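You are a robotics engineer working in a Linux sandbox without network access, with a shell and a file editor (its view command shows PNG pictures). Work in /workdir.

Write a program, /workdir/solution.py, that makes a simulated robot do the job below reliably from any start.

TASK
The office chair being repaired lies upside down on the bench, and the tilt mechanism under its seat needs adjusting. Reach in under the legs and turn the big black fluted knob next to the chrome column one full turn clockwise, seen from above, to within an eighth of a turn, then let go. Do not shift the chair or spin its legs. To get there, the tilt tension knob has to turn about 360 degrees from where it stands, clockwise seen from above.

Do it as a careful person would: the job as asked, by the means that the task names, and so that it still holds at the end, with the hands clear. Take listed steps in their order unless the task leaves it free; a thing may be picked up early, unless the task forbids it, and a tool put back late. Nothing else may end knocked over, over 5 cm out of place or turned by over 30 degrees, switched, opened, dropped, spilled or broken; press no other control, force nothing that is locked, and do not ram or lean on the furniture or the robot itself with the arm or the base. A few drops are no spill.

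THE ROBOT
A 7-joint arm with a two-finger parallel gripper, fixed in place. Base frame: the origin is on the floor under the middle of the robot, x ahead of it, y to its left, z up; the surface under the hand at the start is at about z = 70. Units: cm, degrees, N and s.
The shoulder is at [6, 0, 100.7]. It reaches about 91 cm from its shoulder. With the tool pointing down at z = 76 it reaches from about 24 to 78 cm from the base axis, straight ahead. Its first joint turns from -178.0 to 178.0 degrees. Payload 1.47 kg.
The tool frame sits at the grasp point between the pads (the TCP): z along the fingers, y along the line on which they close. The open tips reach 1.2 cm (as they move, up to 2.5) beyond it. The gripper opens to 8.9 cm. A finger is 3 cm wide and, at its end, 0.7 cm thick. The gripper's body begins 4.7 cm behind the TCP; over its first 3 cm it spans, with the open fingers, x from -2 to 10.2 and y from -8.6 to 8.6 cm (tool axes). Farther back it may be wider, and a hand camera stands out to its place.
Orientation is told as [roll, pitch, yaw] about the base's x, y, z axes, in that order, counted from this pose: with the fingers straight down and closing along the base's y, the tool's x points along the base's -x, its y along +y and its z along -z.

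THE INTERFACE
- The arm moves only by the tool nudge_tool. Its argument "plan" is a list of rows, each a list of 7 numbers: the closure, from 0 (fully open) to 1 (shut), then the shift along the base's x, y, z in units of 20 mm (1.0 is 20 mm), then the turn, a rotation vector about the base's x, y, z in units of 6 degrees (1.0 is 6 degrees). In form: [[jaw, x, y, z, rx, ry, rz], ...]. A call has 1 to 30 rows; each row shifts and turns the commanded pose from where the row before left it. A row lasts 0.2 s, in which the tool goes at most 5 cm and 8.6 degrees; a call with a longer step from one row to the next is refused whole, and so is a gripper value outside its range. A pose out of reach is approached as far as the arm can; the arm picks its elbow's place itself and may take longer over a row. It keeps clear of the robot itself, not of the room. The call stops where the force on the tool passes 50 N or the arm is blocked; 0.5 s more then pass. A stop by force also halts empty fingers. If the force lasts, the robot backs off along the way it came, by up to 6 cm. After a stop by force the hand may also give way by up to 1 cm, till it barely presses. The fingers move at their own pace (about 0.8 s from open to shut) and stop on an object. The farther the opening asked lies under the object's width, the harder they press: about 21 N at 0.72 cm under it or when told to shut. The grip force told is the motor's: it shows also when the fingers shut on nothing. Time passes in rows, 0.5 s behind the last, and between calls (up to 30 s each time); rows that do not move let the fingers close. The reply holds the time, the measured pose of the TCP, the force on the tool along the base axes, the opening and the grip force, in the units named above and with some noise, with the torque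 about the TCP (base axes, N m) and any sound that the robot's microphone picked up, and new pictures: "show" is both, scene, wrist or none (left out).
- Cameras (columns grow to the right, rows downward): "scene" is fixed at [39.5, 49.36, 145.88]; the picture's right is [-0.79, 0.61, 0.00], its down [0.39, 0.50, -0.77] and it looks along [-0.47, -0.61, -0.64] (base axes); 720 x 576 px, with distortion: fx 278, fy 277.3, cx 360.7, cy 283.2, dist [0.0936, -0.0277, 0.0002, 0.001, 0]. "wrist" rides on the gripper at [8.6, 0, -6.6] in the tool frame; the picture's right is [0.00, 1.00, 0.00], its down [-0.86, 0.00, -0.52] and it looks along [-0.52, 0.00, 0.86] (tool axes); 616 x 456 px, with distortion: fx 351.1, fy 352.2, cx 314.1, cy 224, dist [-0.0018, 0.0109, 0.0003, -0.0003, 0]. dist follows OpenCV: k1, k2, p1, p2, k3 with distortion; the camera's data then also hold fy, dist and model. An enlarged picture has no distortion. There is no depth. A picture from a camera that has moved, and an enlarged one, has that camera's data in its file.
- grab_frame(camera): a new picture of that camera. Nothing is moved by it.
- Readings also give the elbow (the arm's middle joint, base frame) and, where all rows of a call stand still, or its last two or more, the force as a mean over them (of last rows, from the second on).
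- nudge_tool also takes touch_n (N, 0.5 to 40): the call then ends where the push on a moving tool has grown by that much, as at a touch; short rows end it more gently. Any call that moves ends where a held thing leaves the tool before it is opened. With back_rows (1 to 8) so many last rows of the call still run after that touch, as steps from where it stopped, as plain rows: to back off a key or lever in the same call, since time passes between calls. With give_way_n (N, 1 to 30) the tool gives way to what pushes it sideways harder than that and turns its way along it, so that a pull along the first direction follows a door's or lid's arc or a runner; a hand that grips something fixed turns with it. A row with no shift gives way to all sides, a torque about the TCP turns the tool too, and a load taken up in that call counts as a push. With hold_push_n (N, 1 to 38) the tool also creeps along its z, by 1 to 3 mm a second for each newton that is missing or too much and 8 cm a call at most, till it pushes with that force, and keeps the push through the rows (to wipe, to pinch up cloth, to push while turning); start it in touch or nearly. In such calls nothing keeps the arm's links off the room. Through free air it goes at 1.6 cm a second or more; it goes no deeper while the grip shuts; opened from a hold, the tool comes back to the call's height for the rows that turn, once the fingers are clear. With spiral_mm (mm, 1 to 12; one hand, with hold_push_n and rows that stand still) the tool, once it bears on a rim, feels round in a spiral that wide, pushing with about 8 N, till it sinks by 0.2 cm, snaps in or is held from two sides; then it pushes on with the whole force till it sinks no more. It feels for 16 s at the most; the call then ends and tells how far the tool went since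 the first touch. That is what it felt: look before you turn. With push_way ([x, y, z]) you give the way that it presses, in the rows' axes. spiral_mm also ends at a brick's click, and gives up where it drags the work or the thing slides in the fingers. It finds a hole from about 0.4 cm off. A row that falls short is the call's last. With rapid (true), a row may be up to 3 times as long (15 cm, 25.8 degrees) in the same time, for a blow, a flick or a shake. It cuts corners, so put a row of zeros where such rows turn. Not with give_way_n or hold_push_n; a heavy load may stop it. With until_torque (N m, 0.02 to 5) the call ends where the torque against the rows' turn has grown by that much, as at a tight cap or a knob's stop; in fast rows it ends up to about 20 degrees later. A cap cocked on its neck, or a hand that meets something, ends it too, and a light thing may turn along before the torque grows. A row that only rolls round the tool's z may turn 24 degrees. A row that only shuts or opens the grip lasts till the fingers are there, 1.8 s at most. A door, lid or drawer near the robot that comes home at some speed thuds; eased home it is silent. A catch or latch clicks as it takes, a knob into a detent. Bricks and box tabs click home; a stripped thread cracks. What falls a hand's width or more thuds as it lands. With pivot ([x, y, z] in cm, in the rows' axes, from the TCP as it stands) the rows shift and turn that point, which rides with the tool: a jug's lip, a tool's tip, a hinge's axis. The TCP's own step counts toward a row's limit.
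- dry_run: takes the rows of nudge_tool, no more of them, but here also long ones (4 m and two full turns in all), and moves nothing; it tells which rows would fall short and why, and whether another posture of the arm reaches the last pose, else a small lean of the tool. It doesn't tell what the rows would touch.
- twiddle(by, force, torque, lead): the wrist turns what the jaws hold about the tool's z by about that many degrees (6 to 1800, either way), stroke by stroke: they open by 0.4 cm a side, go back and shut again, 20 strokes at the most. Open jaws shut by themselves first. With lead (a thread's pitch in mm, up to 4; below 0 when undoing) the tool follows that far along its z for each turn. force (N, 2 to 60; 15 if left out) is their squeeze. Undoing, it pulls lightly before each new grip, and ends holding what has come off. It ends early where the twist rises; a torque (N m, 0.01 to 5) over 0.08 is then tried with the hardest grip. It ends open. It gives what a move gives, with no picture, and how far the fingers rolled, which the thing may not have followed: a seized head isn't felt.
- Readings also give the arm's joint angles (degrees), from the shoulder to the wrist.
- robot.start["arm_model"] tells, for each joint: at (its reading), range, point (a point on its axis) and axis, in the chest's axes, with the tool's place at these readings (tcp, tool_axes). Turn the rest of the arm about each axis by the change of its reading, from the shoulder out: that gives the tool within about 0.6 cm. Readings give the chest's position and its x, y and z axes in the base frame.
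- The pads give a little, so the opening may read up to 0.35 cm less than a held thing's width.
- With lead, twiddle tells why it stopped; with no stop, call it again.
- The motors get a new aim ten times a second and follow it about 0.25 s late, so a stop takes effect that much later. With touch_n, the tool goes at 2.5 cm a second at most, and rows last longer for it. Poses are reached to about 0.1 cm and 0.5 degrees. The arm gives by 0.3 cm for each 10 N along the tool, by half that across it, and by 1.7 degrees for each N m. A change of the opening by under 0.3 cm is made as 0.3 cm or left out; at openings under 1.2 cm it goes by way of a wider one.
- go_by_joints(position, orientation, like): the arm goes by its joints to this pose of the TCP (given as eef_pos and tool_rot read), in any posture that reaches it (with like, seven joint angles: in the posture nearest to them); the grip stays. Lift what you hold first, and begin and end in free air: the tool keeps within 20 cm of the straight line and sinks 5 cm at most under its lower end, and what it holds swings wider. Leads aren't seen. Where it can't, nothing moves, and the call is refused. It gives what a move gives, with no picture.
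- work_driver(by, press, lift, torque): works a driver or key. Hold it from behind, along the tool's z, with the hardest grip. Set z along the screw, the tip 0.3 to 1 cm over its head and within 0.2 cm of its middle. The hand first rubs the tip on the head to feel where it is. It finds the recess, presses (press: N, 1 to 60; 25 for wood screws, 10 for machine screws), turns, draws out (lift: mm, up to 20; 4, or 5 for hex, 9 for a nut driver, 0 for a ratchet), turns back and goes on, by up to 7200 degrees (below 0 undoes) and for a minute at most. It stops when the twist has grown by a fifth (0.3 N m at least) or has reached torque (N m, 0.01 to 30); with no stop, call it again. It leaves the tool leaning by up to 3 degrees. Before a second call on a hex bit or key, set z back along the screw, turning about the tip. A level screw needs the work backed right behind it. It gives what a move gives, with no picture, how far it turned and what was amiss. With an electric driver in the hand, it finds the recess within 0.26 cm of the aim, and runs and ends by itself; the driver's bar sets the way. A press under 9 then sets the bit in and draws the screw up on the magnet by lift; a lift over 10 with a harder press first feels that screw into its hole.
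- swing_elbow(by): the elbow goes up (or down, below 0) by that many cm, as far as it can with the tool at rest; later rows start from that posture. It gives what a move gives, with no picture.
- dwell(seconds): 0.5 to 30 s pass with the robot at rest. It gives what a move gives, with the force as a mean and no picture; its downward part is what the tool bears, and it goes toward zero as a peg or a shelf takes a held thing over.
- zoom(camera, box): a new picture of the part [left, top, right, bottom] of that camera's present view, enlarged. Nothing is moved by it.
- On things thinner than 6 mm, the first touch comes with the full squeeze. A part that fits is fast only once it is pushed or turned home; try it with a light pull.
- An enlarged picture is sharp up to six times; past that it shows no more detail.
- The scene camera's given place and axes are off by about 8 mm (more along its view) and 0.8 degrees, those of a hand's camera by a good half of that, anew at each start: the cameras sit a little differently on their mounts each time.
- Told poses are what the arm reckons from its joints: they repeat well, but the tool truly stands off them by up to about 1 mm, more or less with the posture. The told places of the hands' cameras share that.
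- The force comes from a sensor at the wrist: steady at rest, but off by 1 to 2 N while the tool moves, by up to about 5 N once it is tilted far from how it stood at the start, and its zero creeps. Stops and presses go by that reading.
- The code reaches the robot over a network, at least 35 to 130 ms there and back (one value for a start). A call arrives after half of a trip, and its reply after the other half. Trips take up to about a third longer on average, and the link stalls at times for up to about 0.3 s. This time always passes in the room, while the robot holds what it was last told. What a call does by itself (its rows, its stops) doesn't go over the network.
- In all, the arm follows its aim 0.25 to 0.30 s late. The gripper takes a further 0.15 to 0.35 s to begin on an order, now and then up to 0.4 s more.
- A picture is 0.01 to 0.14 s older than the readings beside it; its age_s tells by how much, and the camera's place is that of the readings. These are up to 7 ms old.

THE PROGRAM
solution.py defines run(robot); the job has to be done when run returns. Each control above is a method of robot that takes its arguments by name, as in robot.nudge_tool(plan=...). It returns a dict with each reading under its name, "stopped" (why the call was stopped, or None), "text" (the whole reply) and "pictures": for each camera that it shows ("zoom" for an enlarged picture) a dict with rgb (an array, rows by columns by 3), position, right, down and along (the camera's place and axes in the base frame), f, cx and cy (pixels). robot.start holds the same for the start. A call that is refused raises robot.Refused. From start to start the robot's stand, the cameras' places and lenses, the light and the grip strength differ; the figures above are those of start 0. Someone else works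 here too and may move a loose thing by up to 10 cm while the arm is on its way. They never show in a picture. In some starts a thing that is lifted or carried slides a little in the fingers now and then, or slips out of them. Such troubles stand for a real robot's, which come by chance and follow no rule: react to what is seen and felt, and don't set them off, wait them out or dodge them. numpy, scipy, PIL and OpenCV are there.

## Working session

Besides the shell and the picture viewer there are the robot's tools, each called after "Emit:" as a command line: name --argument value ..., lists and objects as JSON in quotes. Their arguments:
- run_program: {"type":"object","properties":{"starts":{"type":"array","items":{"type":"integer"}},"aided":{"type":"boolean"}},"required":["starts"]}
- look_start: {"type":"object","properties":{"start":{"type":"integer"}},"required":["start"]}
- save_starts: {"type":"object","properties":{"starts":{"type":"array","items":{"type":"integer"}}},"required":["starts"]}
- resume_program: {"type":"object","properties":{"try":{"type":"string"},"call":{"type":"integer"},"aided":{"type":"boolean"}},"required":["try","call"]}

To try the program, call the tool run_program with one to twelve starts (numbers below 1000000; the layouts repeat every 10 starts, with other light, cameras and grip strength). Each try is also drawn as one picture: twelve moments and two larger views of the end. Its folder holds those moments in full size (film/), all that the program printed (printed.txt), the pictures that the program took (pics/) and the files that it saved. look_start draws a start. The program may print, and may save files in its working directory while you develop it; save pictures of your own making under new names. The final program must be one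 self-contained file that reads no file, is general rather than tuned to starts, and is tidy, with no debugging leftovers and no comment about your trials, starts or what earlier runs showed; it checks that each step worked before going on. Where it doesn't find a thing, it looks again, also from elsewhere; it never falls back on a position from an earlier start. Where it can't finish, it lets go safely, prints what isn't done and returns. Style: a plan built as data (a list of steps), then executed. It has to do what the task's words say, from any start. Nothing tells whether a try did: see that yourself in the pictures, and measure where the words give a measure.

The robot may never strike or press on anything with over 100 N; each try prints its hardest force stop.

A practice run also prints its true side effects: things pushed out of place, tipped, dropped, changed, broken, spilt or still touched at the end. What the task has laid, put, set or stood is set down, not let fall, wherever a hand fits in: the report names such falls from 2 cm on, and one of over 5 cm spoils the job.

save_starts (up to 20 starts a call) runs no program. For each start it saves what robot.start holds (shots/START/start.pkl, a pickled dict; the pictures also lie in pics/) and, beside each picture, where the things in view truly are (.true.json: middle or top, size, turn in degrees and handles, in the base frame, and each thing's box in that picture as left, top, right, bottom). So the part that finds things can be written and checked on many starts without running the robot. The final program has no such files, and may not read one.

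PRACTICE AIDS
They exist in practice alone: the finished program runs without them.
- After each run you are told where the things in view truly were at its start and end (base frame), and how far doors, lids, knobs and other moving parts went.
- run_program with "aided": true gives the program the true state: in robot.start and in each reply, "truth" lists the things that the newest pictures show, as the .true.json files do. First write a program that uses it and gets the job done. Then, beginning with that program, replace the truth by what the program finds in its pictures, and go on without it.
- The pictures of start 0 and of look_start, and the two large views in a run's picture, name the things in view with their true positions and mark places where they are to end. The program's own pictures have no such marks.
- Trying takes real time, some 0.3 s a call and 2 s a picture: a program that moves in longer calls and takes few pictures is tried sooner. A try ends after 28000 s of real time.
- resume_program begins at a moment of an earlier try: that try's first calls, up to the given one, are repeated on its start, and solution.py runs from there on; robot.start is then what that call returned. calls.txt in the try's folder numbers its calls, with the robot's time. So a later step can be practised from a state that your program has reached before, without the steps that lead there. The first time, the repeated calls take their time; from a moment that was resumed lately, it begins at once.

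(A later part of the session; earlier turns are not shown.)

View /workdir/m_scene_0.png

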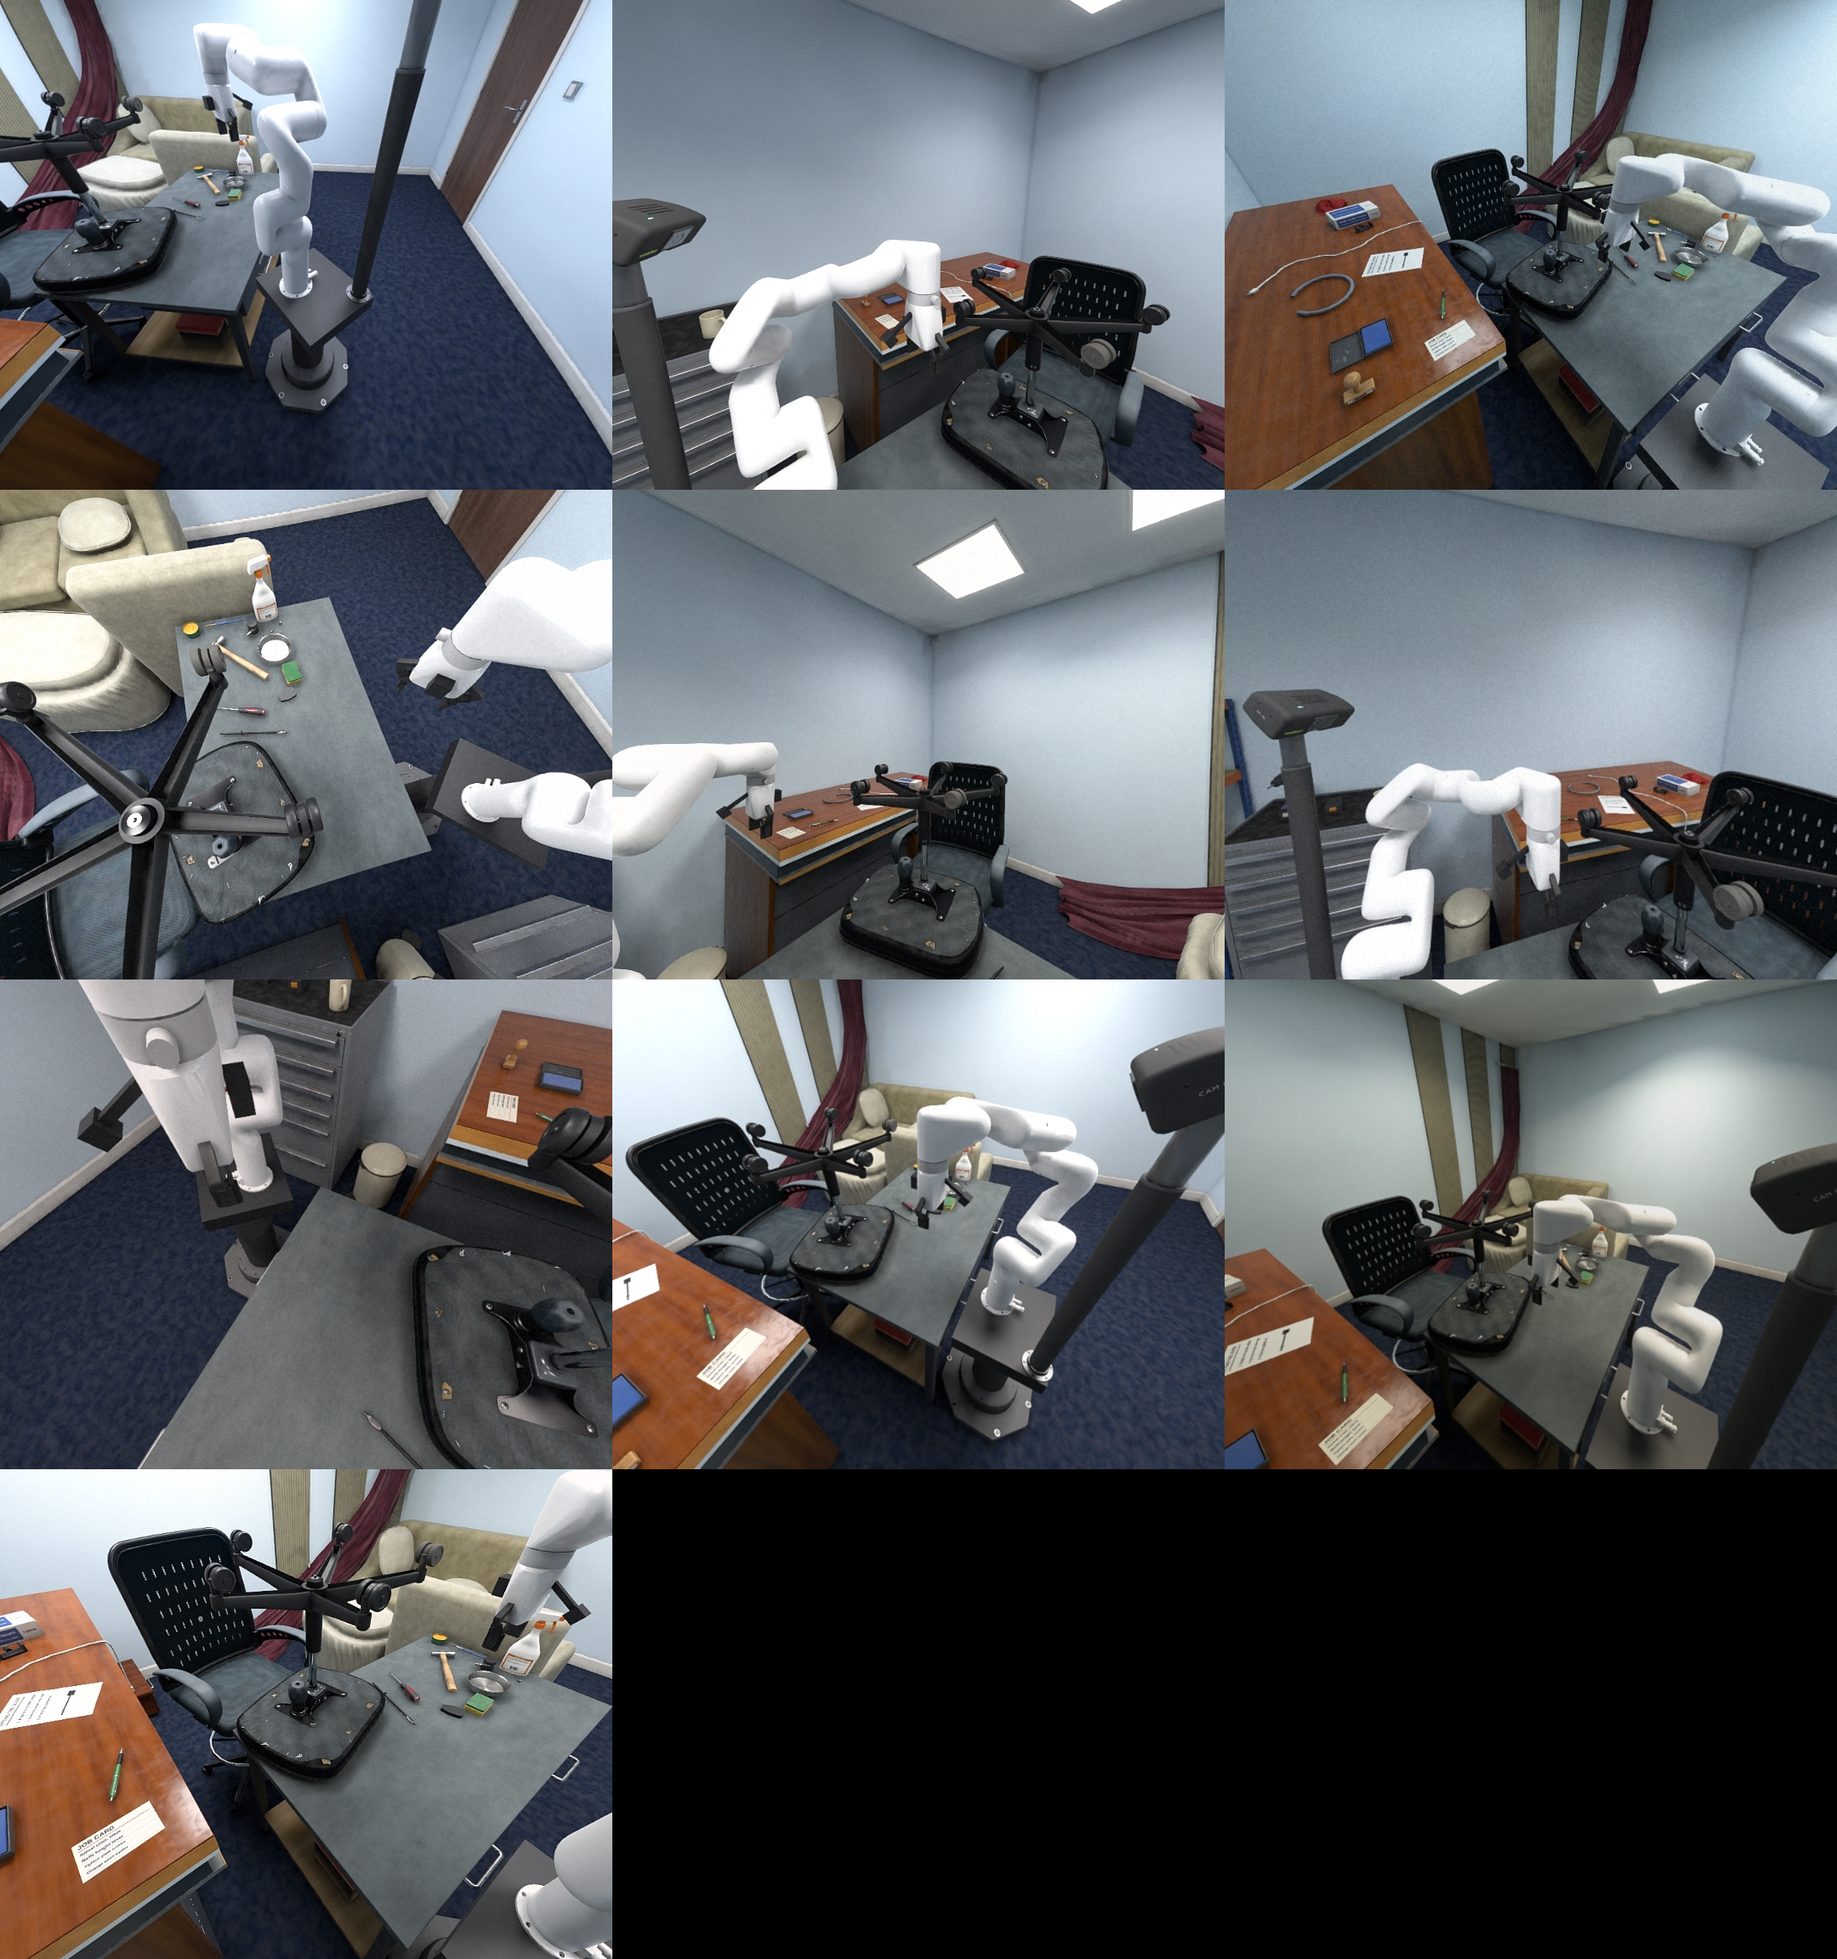

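View /workdir/m_wrist_0.png

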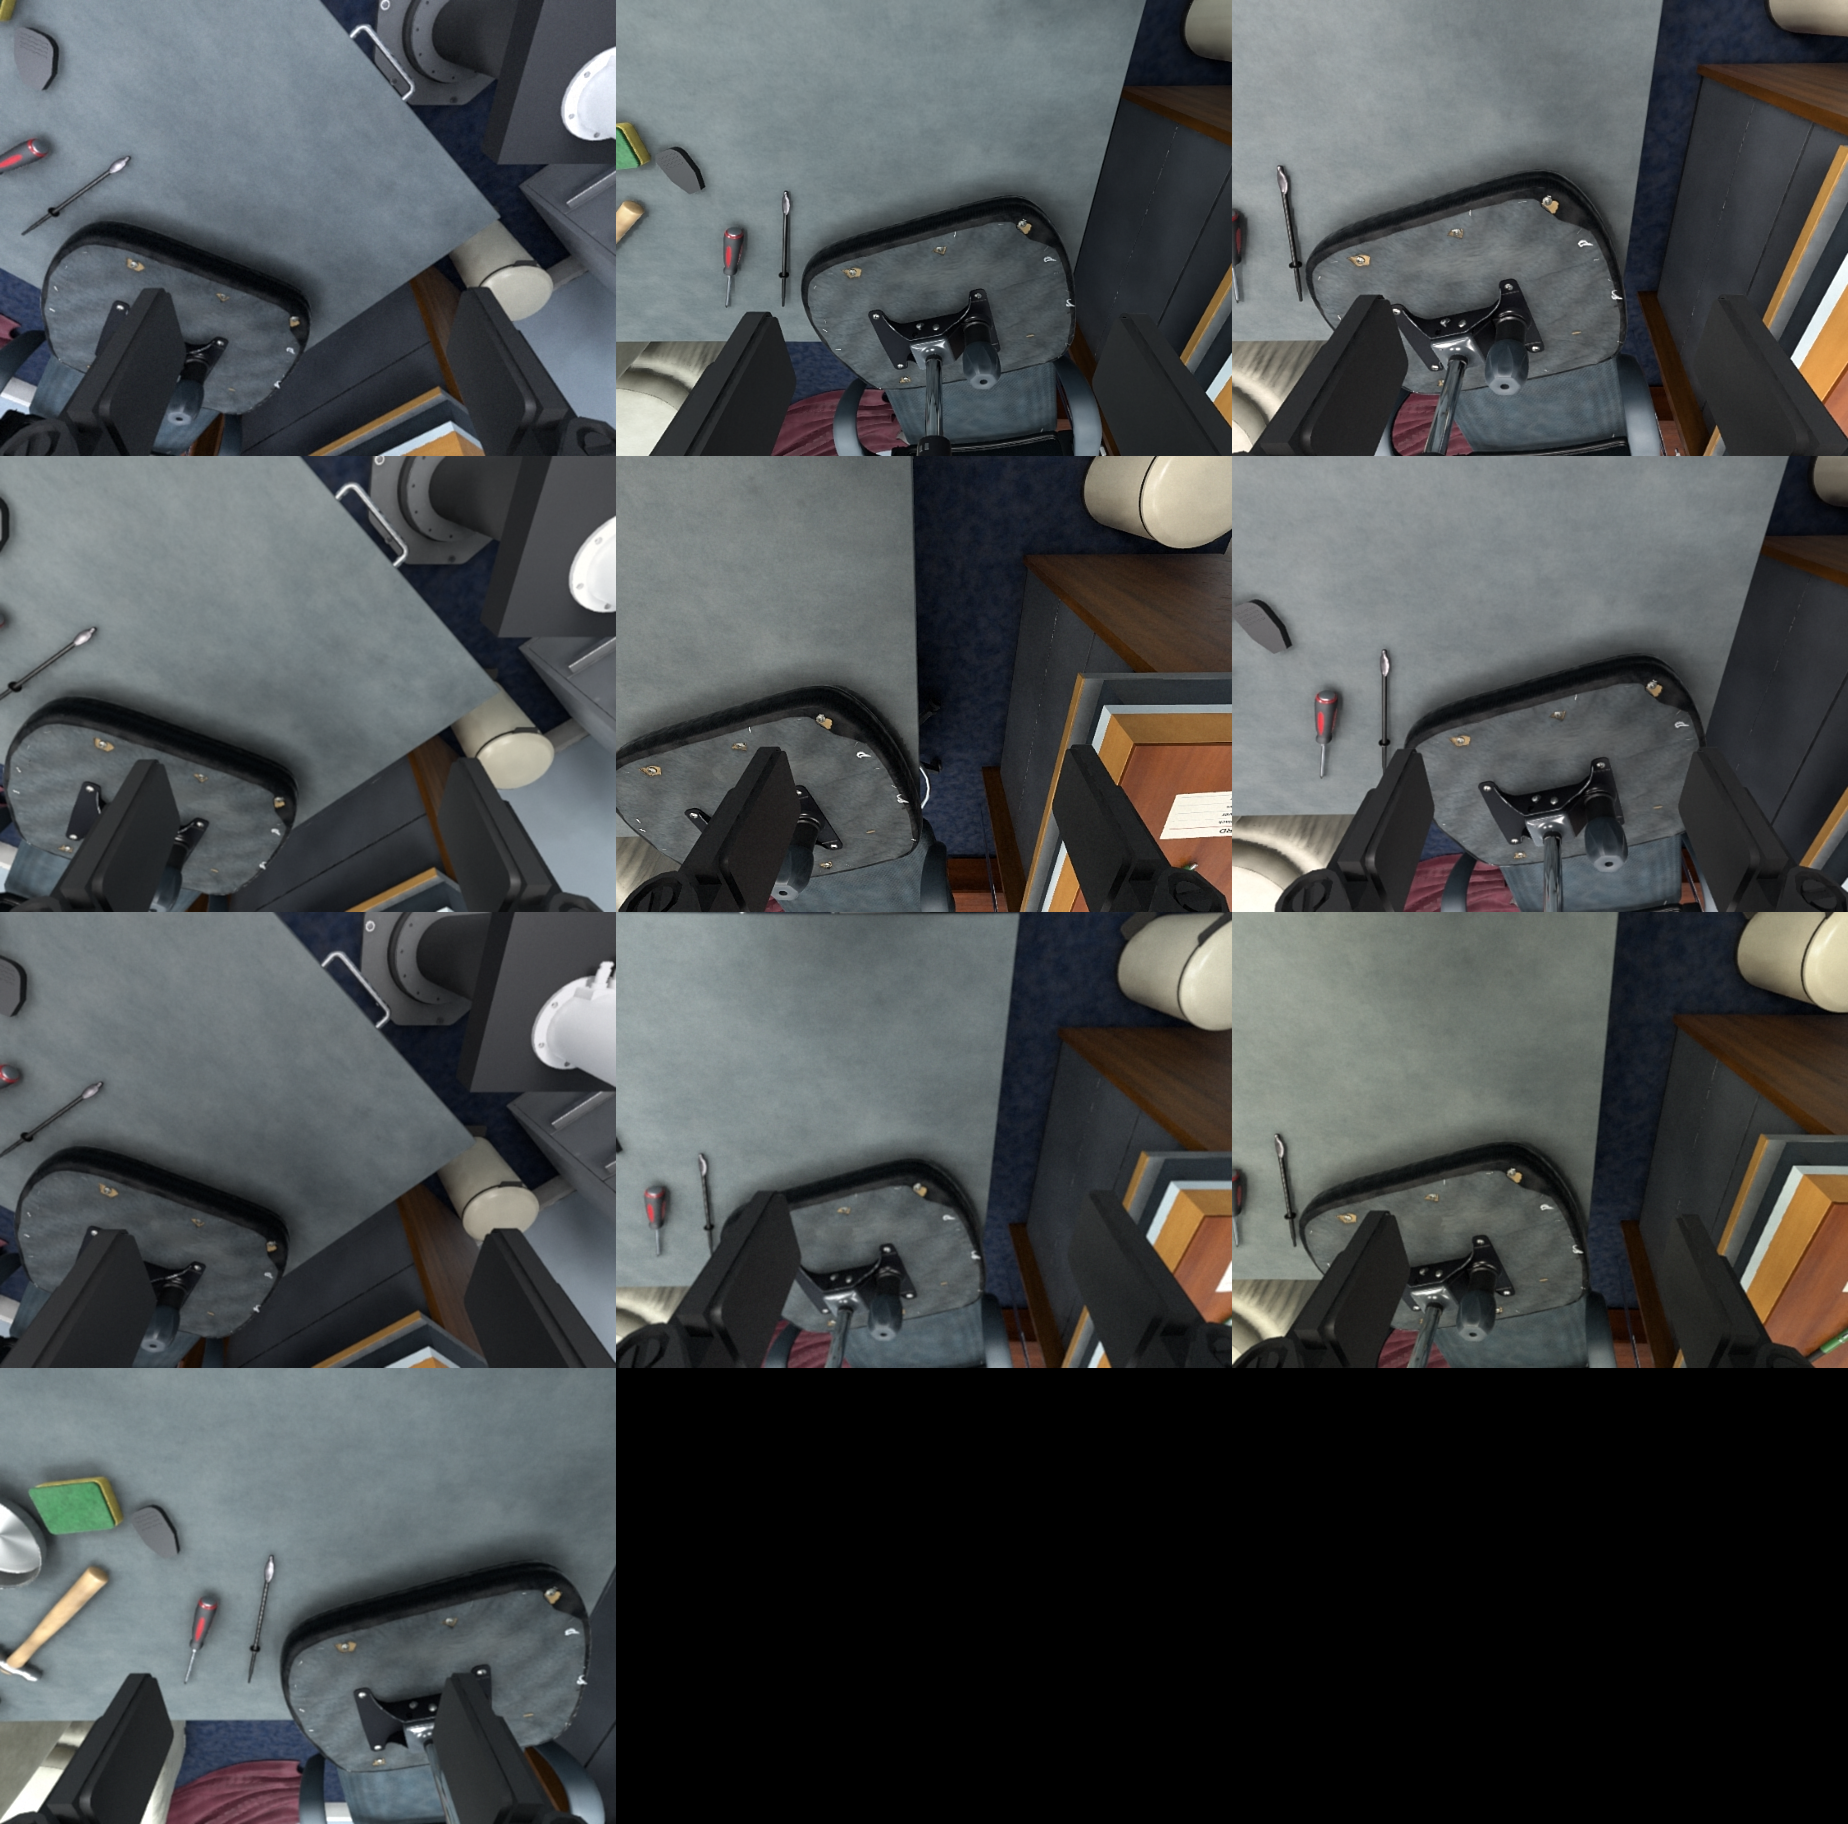

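```bash
mkdir -p /workdir/dev; cd /workdir; cat > dev/kin.py <<'E'
import numpy as np, pickle
from scipy.spatial.transform import Rotation as Rot
from scipy.optimize import least_squares
R0=np.diag([-1.,1,-1])
class Arm:
    def __init__(s,start):
        m=start['arm_model']; s.at=np.array(m['at']); s.rng=np.array(m['range'])
        C=np.array(start['chest axes']).T; c=np.array(start['chest position'])
        s.pt=np.array(m['point'])@C.T+c; s.ax=np.array(m['axis'])@C.T
        s.ax/=np.linalg.norm(s.ax,axis=1)[:,None]
        s.tcp=C@np.array(m['tcp'])+c; s.R=C@np.array(m['tool_axes']).T
    def fk(s,q):
        R=np.eye(3);t=np.zeros(3);pts=[]
        for i in range(7):
            pts.append(R@s.pt[i]+t)
            Ri=Rot.from_rotvec(s.ax[i]*np.radians(q[i]-s.at[i])).as_matrix()
            t=R@(s.pt[i]-Ri@s.pt[i])+t;R=R@Ri
        return R@s.tcp+t,R@s.R,np.array(pts)
    def ik(s,p,R,q0,w=1e-3):
        def f(q):
            a,b,_=s.fk(q)
            return np.r_[a-p,30*Rot.from_matrix(b@R.T).as_rotvec(),w*(q-q0)]
        r=least_squares(f,np.clip(q0,s.rng[:,0]+1e-3,s.rng[:,1]-1e-3),bounds=(s.rng[:,0],s.rng[:,1]))
        return r.x,np.linalg.norm(r.fun[:6])
def toolR(az,tilt):
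    a,t=np.radians([az,tilt])
    z=np.array([np.cos(a)*np.cos(t),np.sin(a)*np.cos(t),-np.sin(t)])
    x=np.array([np.cos(a)*np.sin(t),np.sin(a)*np.sin(t),np.cos(t)])
    return np.c_[x,np.cross(z,x),z]
E
cat > dev/t1.py <<'E'
from kin import *
np.set_printoptions(precision=1,suppress=True,linewidth=200)
st=pickle.load(open('../shots/0/start.pkl','rb'));A=Arm(st)
for s in range(1,5):
    d=pickle.load(open(f'../shots/{s}/start.pkl','rb'));print(A.fk(d['joint angles'])[0],d['eef_pos'])
for K in ([58.9,-66.3,86.4],[83.5,-.3,86.4]):
  K=np.array(K);az=np.degrees(np.arctan2(K[1],K[0]-6))
  for tilt in (20,30,40):
    print(K,tilt,az)
    for sg in (1,-1):
      q=np.array([az,60,0,60,0,30,0.])
      for d in range(0,50,8):
        q,e=A.ik(K,toolR(az+sg*d,tilt),q)
        print(sg*d,q,round(e,2),A.fk(q)[2][3],A.fk(q)[2][5])
  
for r,z,t in ((35,105,30),(40,105,20),(45,105,10),(50,100,20),(30,115,30),(45,100,30)):
    q,e=A.ik(np.array([6+r,0,z]),toolR(0,t),np.array([0,0,0,120,0,30,0.]));print(r,z,t,q,e,A.fk(q)[2][3],A.fk(q)[2][5])
E
cd dev; python3 t1.py
```

```text
[ 39.1  -3.4 120.7] [39.03, -3.39, 120.73]
[ 45.9   6.1 114.3] [45.9, 5.98, 114.29]
[  4.5 -39.8 113.3] [4.43, -39.76, 113.27]
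[ 37.8  26.7 111.7] [37.8, 26.66, 111.67]
[ 58.9 -66.3  86.4] 20 -51.41404006748942
0 [-51.4  69.   -0.   65.7   0.  -24.7   0. ] 0.0 [ 24.2 -22.8 106.3] [ 42.8 -46.1  87.7]
8 [-64.1  71.2  17.   64.  -21.7 -22.2  -0.1] 0.0 [ 20.2 -25.7 105.4] [ 40.2 -48.6  87.7]
16 [-78.1  79.3  43.5  61.6 -39.3 -12.9 -12.6] 0.0 [ 15.6 -28.1 102.4] [ 38.9 -50.   87.9]
24 [-86.1  89.3  66.7  60.8 -42.9   0.2 -34.7] 0.0 [ 12.8 -28.9  99. ] [ 38.4 -50.8  89. ]
32 [-87.7  95.3  79.8  57.2 -40.1  13.4 -51.8] 0.0 [ 12.3 -28.9  97.1] [ 37.5 -52.4  90.4]
40 [-85.2  97.8  87.7  48.6 -35.4  27.4 -64.8] 0.0 [ 13.6 -28.5  96.5] [ 36.4 -54.7  91.8]
48 [-72.2  92.9  72.6  23.   -3.8  46.  -83.7] 0.13 [ 19.7 -26.3  97.7] [ 35.9 -57.2  94.1]
0 [-51.4  69.   -0.   65.7   0.  -24.7   0. ] 0.0 [ 24.2 -22.8 106.3] [ 42.8 -46.1  87.7]
-8 [-38.7  71.2 -17.   64.   21.7 -22.2   0.1] 0.0 [ 27.9 -19.6 105.4] [ 45.8 -44.1  87.7]
-16 [-24.8  79.3 -43.5  61.6  39.3 -12.9  12.6] 0.0 [ 31.3 -15.6 102.4] [ 47.5 -43.2  87.9]
-24 [-16.8  89.3 -66.7  60.8  42.9   0.2  34.6] 0.0 [ 32.7 -13.1  99. ] [ 48.3 -42.9  89. ]
-32 [-15.1  95.3 -79.8  57.2  40.1  13.4  51.8] 0.0 [ 32.7 -12.6  97.1] [ 50.1 -42.3  90.4]
-40 [-17.6  97.8 -87.7  48.6  35.4  27.4  64.8] 0.0 [ 32.1 -13.8  96.5] [ 52.6 -41.8  91.8]
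-48 [-30.6  92.9 -72.8  23.    4.   46.   83.7] 0.13 [ 28.6 -19.2  97.7] [ 55.1 -41.8  94.1]
[ 58.9 -66.3  86.4] 30 -51.41404006748942
0 [-51.4  64.2   0.   66.6  -0.  -10.9   0. ] 0.0 [ 23.9 -22.4 108.7] [ 43.2 -46.6  92.2]
8 [-64.1  66.1  19.2  65.9 -11.4  -8.7 -10.1] 0.0 [ 20.1 -25.1 108. ] [ 41.6 -48.1  92.3]
16 [-74.4  71.   37.2  64.2 -18.6  -2.7 -23.4] 0.0 [ 16.9 -27.1 106.3] [ 40.4 -49.4  92.7]
24 [-80.5  76.8  51.3  61.1 -21.1   6.2 -37.8] 0.0 [ 14.8 -28.2 104.2] [ 39.4 -50.9  93.5]
32 [-82.6  81.7  60.8  55.4 -20.5  17.1 -50.8] 0.0 [ 14.3 -28.5 102.4] [ 38.4 -52.8  94.6]
40 [-80.4  85.7  66.7  44.8 -18.3  30.5 -62.1] 0.0 [ 15.6 -28.2 100.8] [ 37.5 -55.1  95.7]
48 [-70.1  87.8  57.5  22.9  -0.5  47.7 -75.7] 0.58 [ 20.2 -26.1  99. ] [ 36.9 -57.   97. ]
0 [-51.4  64.2   0.   66.6  -0.  -10.9   0. ] 0.0 [ 23.9 -22.4 108.7] [ 43.2 -46.6  92.2]
-8 [-38.8  66.1 -19.2  65.9  11.4  -8.7  10.2] 0.0 [ 27.4 -19.4 108. ] [ 45.  -45.4  92.3]
-16 [-28.5  71.  -37.2  64.2  18.6  -2.7  23.4] 0.0 [ 30.  -16.6 106.3] [ 46.6 -44.5  92.7]
-24 [-22.3  76.8 -51.3  61.1  21.1   6.2  37.8] 0.0 [ 31.5 -14.9 104.2] [ 48.2 -43.9  93.5]
-32 [-20.2  81.7 -60.8  55.5  20.5  17.1  50.8] 0.0 [ 32.  -14.4 102.4] [ 50.3 -43.4  94.6]
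-40 [-22.4  85.7 -66.7  44.8  18.3  30.5  62.1] 0.0 [ 31.3 -15.6 100.8] [ 52.7 -43.   95.7]
-48 [-32.7  87.8 -57.8  22.9   0.7  47.7  75.6] 0.58 [ 28.3 -19.6  99. ] [ 54.7 -42.7  97. ]
[ 58.9 -66.3  86.4] 40 -51.41404006748942
0 [-51.4  62.6   0.   62.    0.    5.4   0. ] 0.0 [ 23.7 -22.2 109.5] [ 44.1 -47.7  96.4]
8 [-60.   63.6  13.9  61.3  -2.5   6.9 -13.6] 0.0 [ 21.4 -24.  109.2] [ 42.9 -48.7  96.6]
16 [-66.9  66.2  26.   59.1  -3.9  11.1 -26.9] 0.0 [ 19.4 -25.5 108.2] [ 41.9 -50.   97.1]
24 [-71.3  69.7  35.1  54.9  -4.2  18.  -39.3] 0.0 [ 18.2 -26.5 106.8] [ 41.  -51.6  97.8]
32 [-72.7  74.   41.3  47.3  -3.7  27.5 -50.2] 0.0 [ 18.  -26.9 105. ] [ 40.1 -53.5  98.5]
40 [-68.   82.1  44.4  27.6  -2.5  43.2 -59.9] 0.0 [ 20.5 -26.  101. ] [ 39.3 -55.6  99.3]
48 [-67.6  83.7  45.6  22.9   0.   50.6 -68. ] 1.43 [ 20.7 -25.9 100.3] [ 38.  -56.4  99.8]
0 [-51.4  62.6   0.   62.    0.    5.4   0. ] 0.0 [ 23.7 -22.2 109.5] [ 44.1 -47.7  96.4]
-8 [-42.9  63.6 -13.9  61.3   2.5   6.9  13.6] 0.0 [ 26.  -20.3 109.2] [ 45.3 -46.8  96.6]
-16 [-35.9  66.2 -25.9  59.1   3.9  11.1  26.9] 0.0 [ 27.9 -18.7 108.2] [ 46.8 -46.1  97.1]
-24 [-31.6  69.7 -35.1  54.9   4.2  18.   39.3] 0.0 [ 29.1 -17.7 106.8] [ 48.5 -45.6  97.8]
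-32 [-30.2  74.  -41.3  47.3   3.7  27.5  50.2] 0.0 [ 29.6 -17.7 105. ] [ 50.6 -45.1  98.5]
-40 [-34.8  82.1 -44.5  27.6   2.6  43.2  59.8] 0.0 [ 28.1 -19.9 101. ] [ 52.8 -44.8  99.3]
-48 [-35.2  83.7 -45.8  22.9   0.2  50.6  67.9] 1.43 [ 28.  -20.1 100.3] [ 53.9 -43.8  99.8]
[83.5 -0.3 86.4] 20 -0.2217890064575329
0 [ -0.2  55.8  -0.   92.6  -0.  -38.4   0. ] 0.0 [ 33.2  -0.1 112.8] [57.7 -0.2 87.7]
8 [ -9.8  56.7   6.5  91.1 -18.6 -37.5   4.9] 0.0 [ 33.1  -4.1 112.4] [58.  -4.4 87.7]
16 [-19.8  60.   14.5  85.9 -39.7 -34.3  11.7] 0.0 [ 32.7  -8.2 110.9] [59.1 -8.8 87.8]
24 [-25.2  66.1  17.7  72.1 -71.  -32.2  34.1] 0.0 [ 32.8 -10.8 108. ] [ 62.  -14.4  88.9]
32 [-17.6  78.8   0.6  38.2 -92.6 -45.2  71.3] 0.0 [ 34.4  -8.9 101.2] [ 66.9 -19.1  92.6]
40 [-16.2  84.1  -8.5  27.5 -90.1 -53.4  76.6] 2.3 [34.3 -9.  98.6] [ 67.2 -20.   93.3]
48 [-16.5  84.3  -9.8  27.2 -90.  -58.5  74.5] 4.82 [34.2 -9.3 98.4] [ 67.1 -20.5  93.2]
0 [ -0.2  55.8  -0.   92.6  -0.  -38.4   0. ] 0.0 [ 33.2  -0.1 112.8] [57.7 -0.2 87.7]
-8 [  9.3  56.7  -6.5  91.1  18.6 -37.5  -4.9] 0.0 [ 33.1   3.9 112.4] [58.1  4.  87.7]
-16 [ 19.3  60.  -14.5  86.   39.6 -34.3 -11.6] 0.0 [ 32.8   8.  111. ] [59.2  8.4 87.8]
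-24 [ 24.7  66.1 -17.7  72.1  70.9 -32.2 -34. ] 0.0 [ 32.8  10.6 108. ] [62.1 14.  88.9]
-32 [ 17.2  78.8  -0.7  38.4  92.6 -45.1 -71.2] 0.0 [ 34.4   8.7 101.3] [67.  18.6 92.5]
-40 [ 15.7  84.1   8.5  27.5  90.  -53.4 -76.6] 2.29 [34.3  8.8 98.6] [67.4 19.5 93.3]
-48 [ 16.   84.3   9.9  27.2  90.  -58.5 -74.5] 4.81 [34.3  9.  98.4] [67.2 20.  93.2]
[83.5 -0.3 86.4] 30 -0.2217890064575329
0 [ -0.2  50.4   0.   93.6  -0.  -24.    0. ] 0.0 [ 31.9  -0.1 115.3] [58.3 -0.2 92.2]
8 [-14.1  51.9  13.5  92.5 -16.1 -22.4  -1. ] 0.0 [ 31.7  -5.2 114.8] [58.5 -3.6 92.2]
16 [-28.6  57.   30.1  90.  -30.3 -16.7  -5.9] 0.0 [ 31.  -10.6 112.8] [59.1 -6.4 92.2]
24 [-41.3  66.2  48.3  87.5 -38.3  -6.5 -18.2] 0.0 [ 29.8 -15.7 109.3] [59.7 -8.2 92.5]
32 [-48.2  75.5  62.   84.5 -39.5   5.5 -33.2] 0.0 [ 28.8 -18.5 105.6] [60.4 -9.7 93.2]
40 [-50.5  82.4  70.9  79.9 -37.5  17.6 -46.5] 0.0 [ 28.5 -19.4 102.9] [ 61.5 -11.4  94.2]
48 [-49.6  86.7  76.7  73.1 -34.5  29.9 -57.6] 0.0 [ 28.9 -19.  101.2] [ 63.  -13.3  95.2]
0 [ -0.2  50.4   0.   93.6  -0.  -24.    0. ] 0.0 [ 31.9  -0.1 115.3] [58.3 -0.2 92.2]
-8 [ 13.6  51.9 -13.5  92.6  16.1 -22.4   1. ] 0.0 [ 31.7   5.  114.8] [58.6  3.2 92.2]
-16 [ 28.2  57.  -30.1  90.1  30.3 -16.7   5.9] 0.0 [ 31.1  10.4 112.8] [59.1  6.  92.2]
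-24 [ 40.8  66.2 -48.3  87.5  38.3  -6.5  18.1] 0.0 [ 29.9  15.5 109.4] [59.7  7.8 92.5]
-32 [ 47.7  75.5 -62.   84.5  39.5   5.5  33.2] 0.0 [ 28.9  18.3 105.6] [60.5  9.3 93.2]
-40 [ 50.   82.4 -70.9  79.9  37.6  17.6  46.5] 0.0 [ 28.6  19.2 102.9] [61.6 11.  94.2]
-48 [ 49.2  86.7 -76.7  73.1  34.5  29.9  57.6] 0.0 [ 29.   18.9 101.2] [63.1 12.9 95.2]
[83.5 -0.3 86.4] 40 -0.2217890064575329
0 [-0.2 47.2  0.  90.9 -0.  -8.1  0. ] 0.0 [ 31.1  -0.1 116.8] [59.7 -0.2 96.4]
8 [-14.   48.6  15.8  90.4  -7.4  -6.6  -8.8] 0.0 [ 30.9  -4.7 116.3] [59.8 -2.4 96.5]
16 [-25.9  52.4  30.1  88.9 -12.9  -2.4 -18.9] 0.0 [ 30.5  -9.  115. ] [60.2 -4.3 96.8]
24 [-34.5  57.6  41.8  86.4 -16.    4.1 -29.9] 0.0 [ 30.1 -12.3 113.1] [60.8 -6.2 97.2]
32 [-39.8  62.9  50.4  82.7 -17.3  12.3 -40.7] 0.0 [ 29.8 -14.5 111.1] [61.7 -8.  97.8]
40 [-42.2  67.7  56.5  77.5 -17.3  21.8 -50.7] 0.0 [ 29.8 -15.7 109.1] [62.8 -9.9 98.6]
48 [-42.   71.9  60.4  70.2 -16.7  32.4 -59.8] 0.0 [ 30.3 -15.8 107.4] [ 64.3 -11.7  99.3]
0 [-0.2 47.2  0.  90.9 -0.  -8.1  0. ] 0.0 [ 31.1  -0.1 116.8] [59.7 -0.2 96.4]
-8 [ 13.5  48.6 -15.7  90.4   7.4  -6.6   8.8] 0.0 [ 30.9   4.6 116.3] [59.8  1.9 96.5]
-16 [ 25.4  52.4 -30.1  88.9  12.9  -2.5  18.9] 0.0 [ 30.6   8.8 115. ] [60.2  3.9 96.8]
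-24 [ 34.   57.6 -41.8  86.4  16.    4.   29.9] 0.0 [ 30.2  12.1 113.1] [60.8  5.7 97.2]
-32 [ 39.3  62.9 -50.4  82.7  17.3  12.3  40.7] 0.0 [ 29.9  14.4 111.1] [61.7  7.6 97.9]
-40 [ 41.7  67.7 -56.4  77.5  17.3  21.8  50.7] 0.0 [ 30.   15.5 109.1] [62.9  9.4 98.6]
-48 [ 41.6  71.9 -60.4  70.3  16.7  32.4  59.8] 0.0 [ 30.4  15.6 107.4] [64.4 11.3 99.3]
35 105 30 [ -0.  -66.1  -0.  179.7  -0.    6.4   0. ] 0.00036894886858764394 [-18.7   0.  117.4] [ 15.8  -0.  110.8]
40 105 20 [ -0.  -38.9  -0.  177.3  -0.  -28.5  -0. ] 0.0003014297425229763 [ -8.3   0.  126.8] [ 20.2  -0.  106.3]
45 105 10 [ -0.  -12.   -0.  169.4  -0.  -57.4  -0. ] 0.00043377174877560484 [  5.1   0.  130.4] [ 25.4  -0.  101.8]
50 100 20 [ -0.  -2.  -0. 160.  -0. -48.   0.] 0.00037607465489053395 [ 10.2   0.  130.2] [ 30.2  -0.  101.3]
30 115 30 [ -0.  -82.9  -0.  167.   -0.   35.9  -0. ] 0.0003891534133500587 [-22.4  -0.  109.5] [ 10.8  -0.  120.8]
45 100 30 [ -0.  -21.1  -0.  167.3  -0.  -26.2   0. ] 0.00029107200809165107 [  0.3   0.  129.9] [ 25.8  -0.  105.8]
```

```bash
cd /workdir; python3 -c "
from PIL import Image
a=Image.open('shots/2/pics/000_wrist.png').crop((140,260,340,456)).resize((800,784),Image.BICUBIC)
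b=Image.open('shots/6/pics/000_scene.png').crop((540,330,720,510)).resize((784,784),Image.BICUBIC)
M=Image.new('RGB',(1584,784));M.paste(a,(0,0));M.paste(b,(800,0));M=M.point(lambda v:int(255*(v/255)**.65));M.save('dev/z.png')"
```

```text
(no output)
```

View /workdir/dev/z.png

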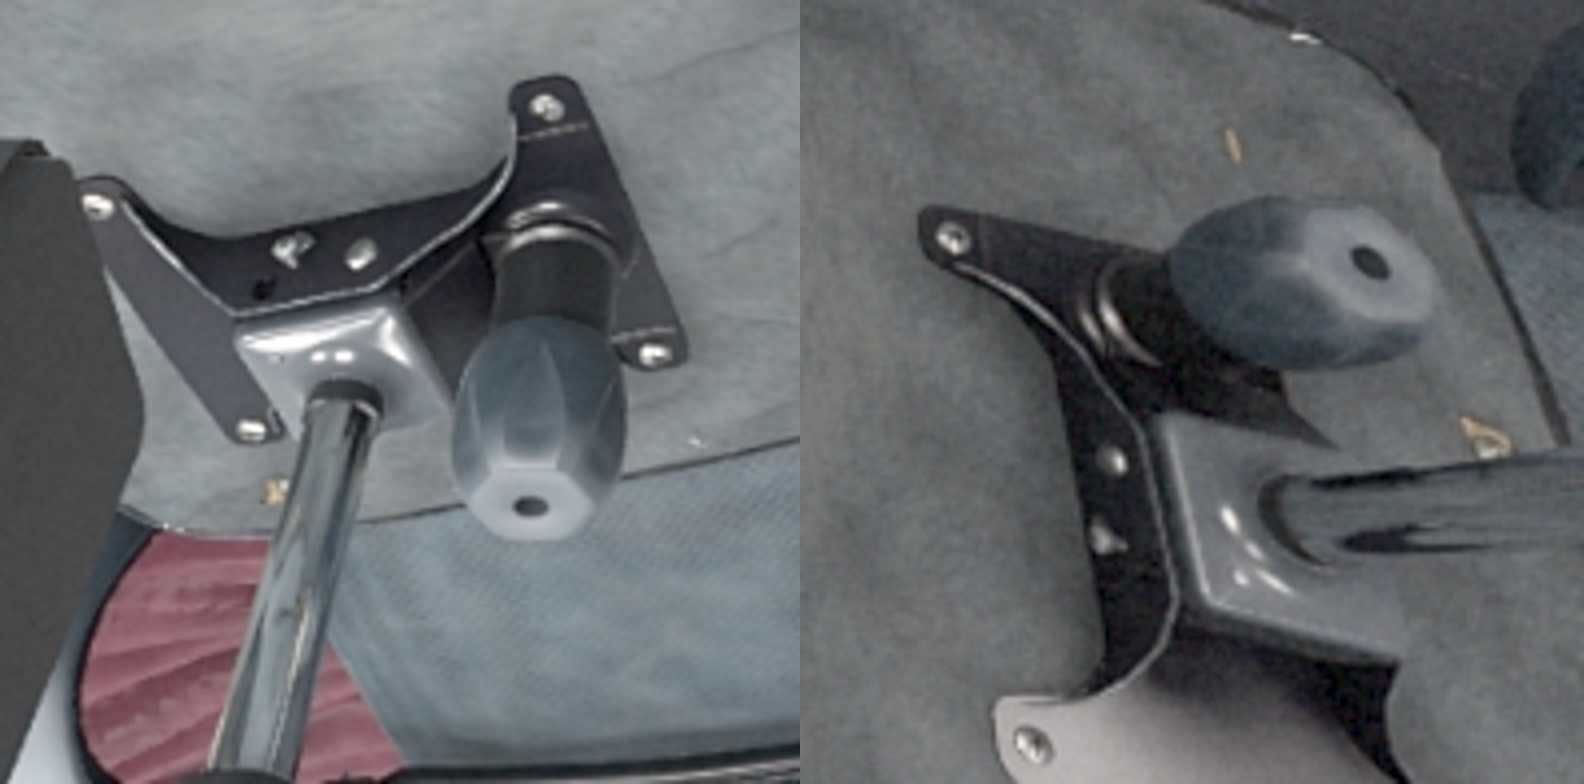

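```bash
cd /workdir; cat > dev/common_head.py <<'E'
import numpy as np, pickle
from scipy.spatial.transform import Rotation as Rot
from scipy.optimize import least_squares
E
python3 - <<'E'
kin=open('/workdir/dev/kin.py').read()
lib=kin+'''
np.set_printoptions(precision=2,suppress=True,linewidth=200)
def Rof(r): return Rot.from_euler('xyz',r['tool_rot'],degrees=True).as_matrix()@R0
def rpy(R): return Rot.from_matrix(R@R0).as_euler('xyz',degrees=True).tolist()
class Bot:
    def __init__(s,robot):
        s.robot=robot;s.r=robot.start;s.log=[('start',robot.start)];s.arm=Arm(robot.start);s.jaw=0
    def rec(s,tag,r):
        s.log.append((tag,r))
        if 'eef_pos' in r:
            s.r=r
            kn=[t.get('now') for t in r.get('truth',[]) if 'knob' in t['name']] if isinstance(r.get('truth'),list) else r.get('truth')
            print(tag,r['time'],r['eef_pos'],r['tool_rot'],'F',r['wrist_force'],'M',r['moment'],r['opening'],r['finger_force'],r['joint angles'],r['elbow'],r['stopped'],kn)
        return r
    def save(s): pickle.dump(s.log,open('log.pkl','wb'))
    def rows(s,p,R,step=3.,turn=6.):
        p0=np.array(s.r['eef_pos']);rv=Rot.from_matrix(R@Rof(s.r).T).as_rotvec(degrees=True)
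        n=max(1,int(np.ceil(max(np.linalg.norm(p-p0)/step,np.linalg.norm(rv)/turn))))
        return [[s.jaw,*((p-p0)/n/2),*(rv/n/6)]]*n
    def move(s,p,R,tag='move',show='none',step=3.,turn=6.,**k):
        rows=s.rows(np.array(p,float),R,step,turn)
        rows=[[float(v) for v in r] for r in rows]
        if show!='none': k['show']=show
        return s.rec(tag,s.robot.nudge_tool(plan=rows,**k))
    def joints(s,p,R,q0):
        q,e=s.arm.ik(np.array(p),R,np.array(q0,float))
        return s.rec('joints',s.robot.go_by_joints(position=[float(v) for v in p],orientation=rpy(R),like=q.tolist()))
    def pic(s,tag,cam='wrist'): return s.rec(tag,s.robot.grab_frame(camera=cam))
def unit(az): return np.array([np.cos(np.radians(az)),np.sin(np.radians(az)),0])
def truth(r,name):
    t=r['truth']
    if isinstance(t,dict): t=t['things']
    return [x for x in t if x['name']==name][0]
'''
open('/workdir/dev/lib.py','w').write(lib)
open('/workdir/solution.py','w').write(lib+'''
def run(robot):
    b=Bot(robot)
    try:
        print(robot.start['truth'])
        K=np.array(truth(robot.start,'tilt tension knob')['centre'])
        S=np.array([6.,0,0]);az=np.degrees(np.arctan2(K[1],K[0]-6))
        p=np.array(b.r['eef_pos']);d=p-S;r=np.hypot(*d[:2])
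        if r>33: p[:2]=S[:2]+d[:2]*33/r; b.move(p,Rof(b.r))
        b.joints(S+unit(az)*43+[0,0,99],toolR(az,15),[az,-10,0,165,0,-45,0])
        b.pic('s0');b.pic('sc','scene')
        b.move(S+unit(az)*46+[0,0,97],toolR(az,0),show='wrist')
        b.move(S+unit(az)*48+[0,0,96],toolR(az,-20),show='wrist')
        b.move(S+unit(az+20)*46+[0,0,98],toolR(az-5,10),show='wrist')
        b.move(S+unit(az-20)*46+[0,0,98],toolR(az+5,10),show='wrist')
        b.move(K-unit(az)*25+[0,0,8],toolR(az,15),show='wrist')
        b.move(K-unit(az)*16+[0,0,6],toolR(az,25),show='wrist')
        b.move(K-unit(az)*10+[0,0,5],toolR(az,30),show='both')
        b.rec('zoom',robot.zoom(camera='wrist',box=[200,230,430,400]))
        print(b.r['text'])
    finally: b.save()
''')
E
```

```text
(no output)
```

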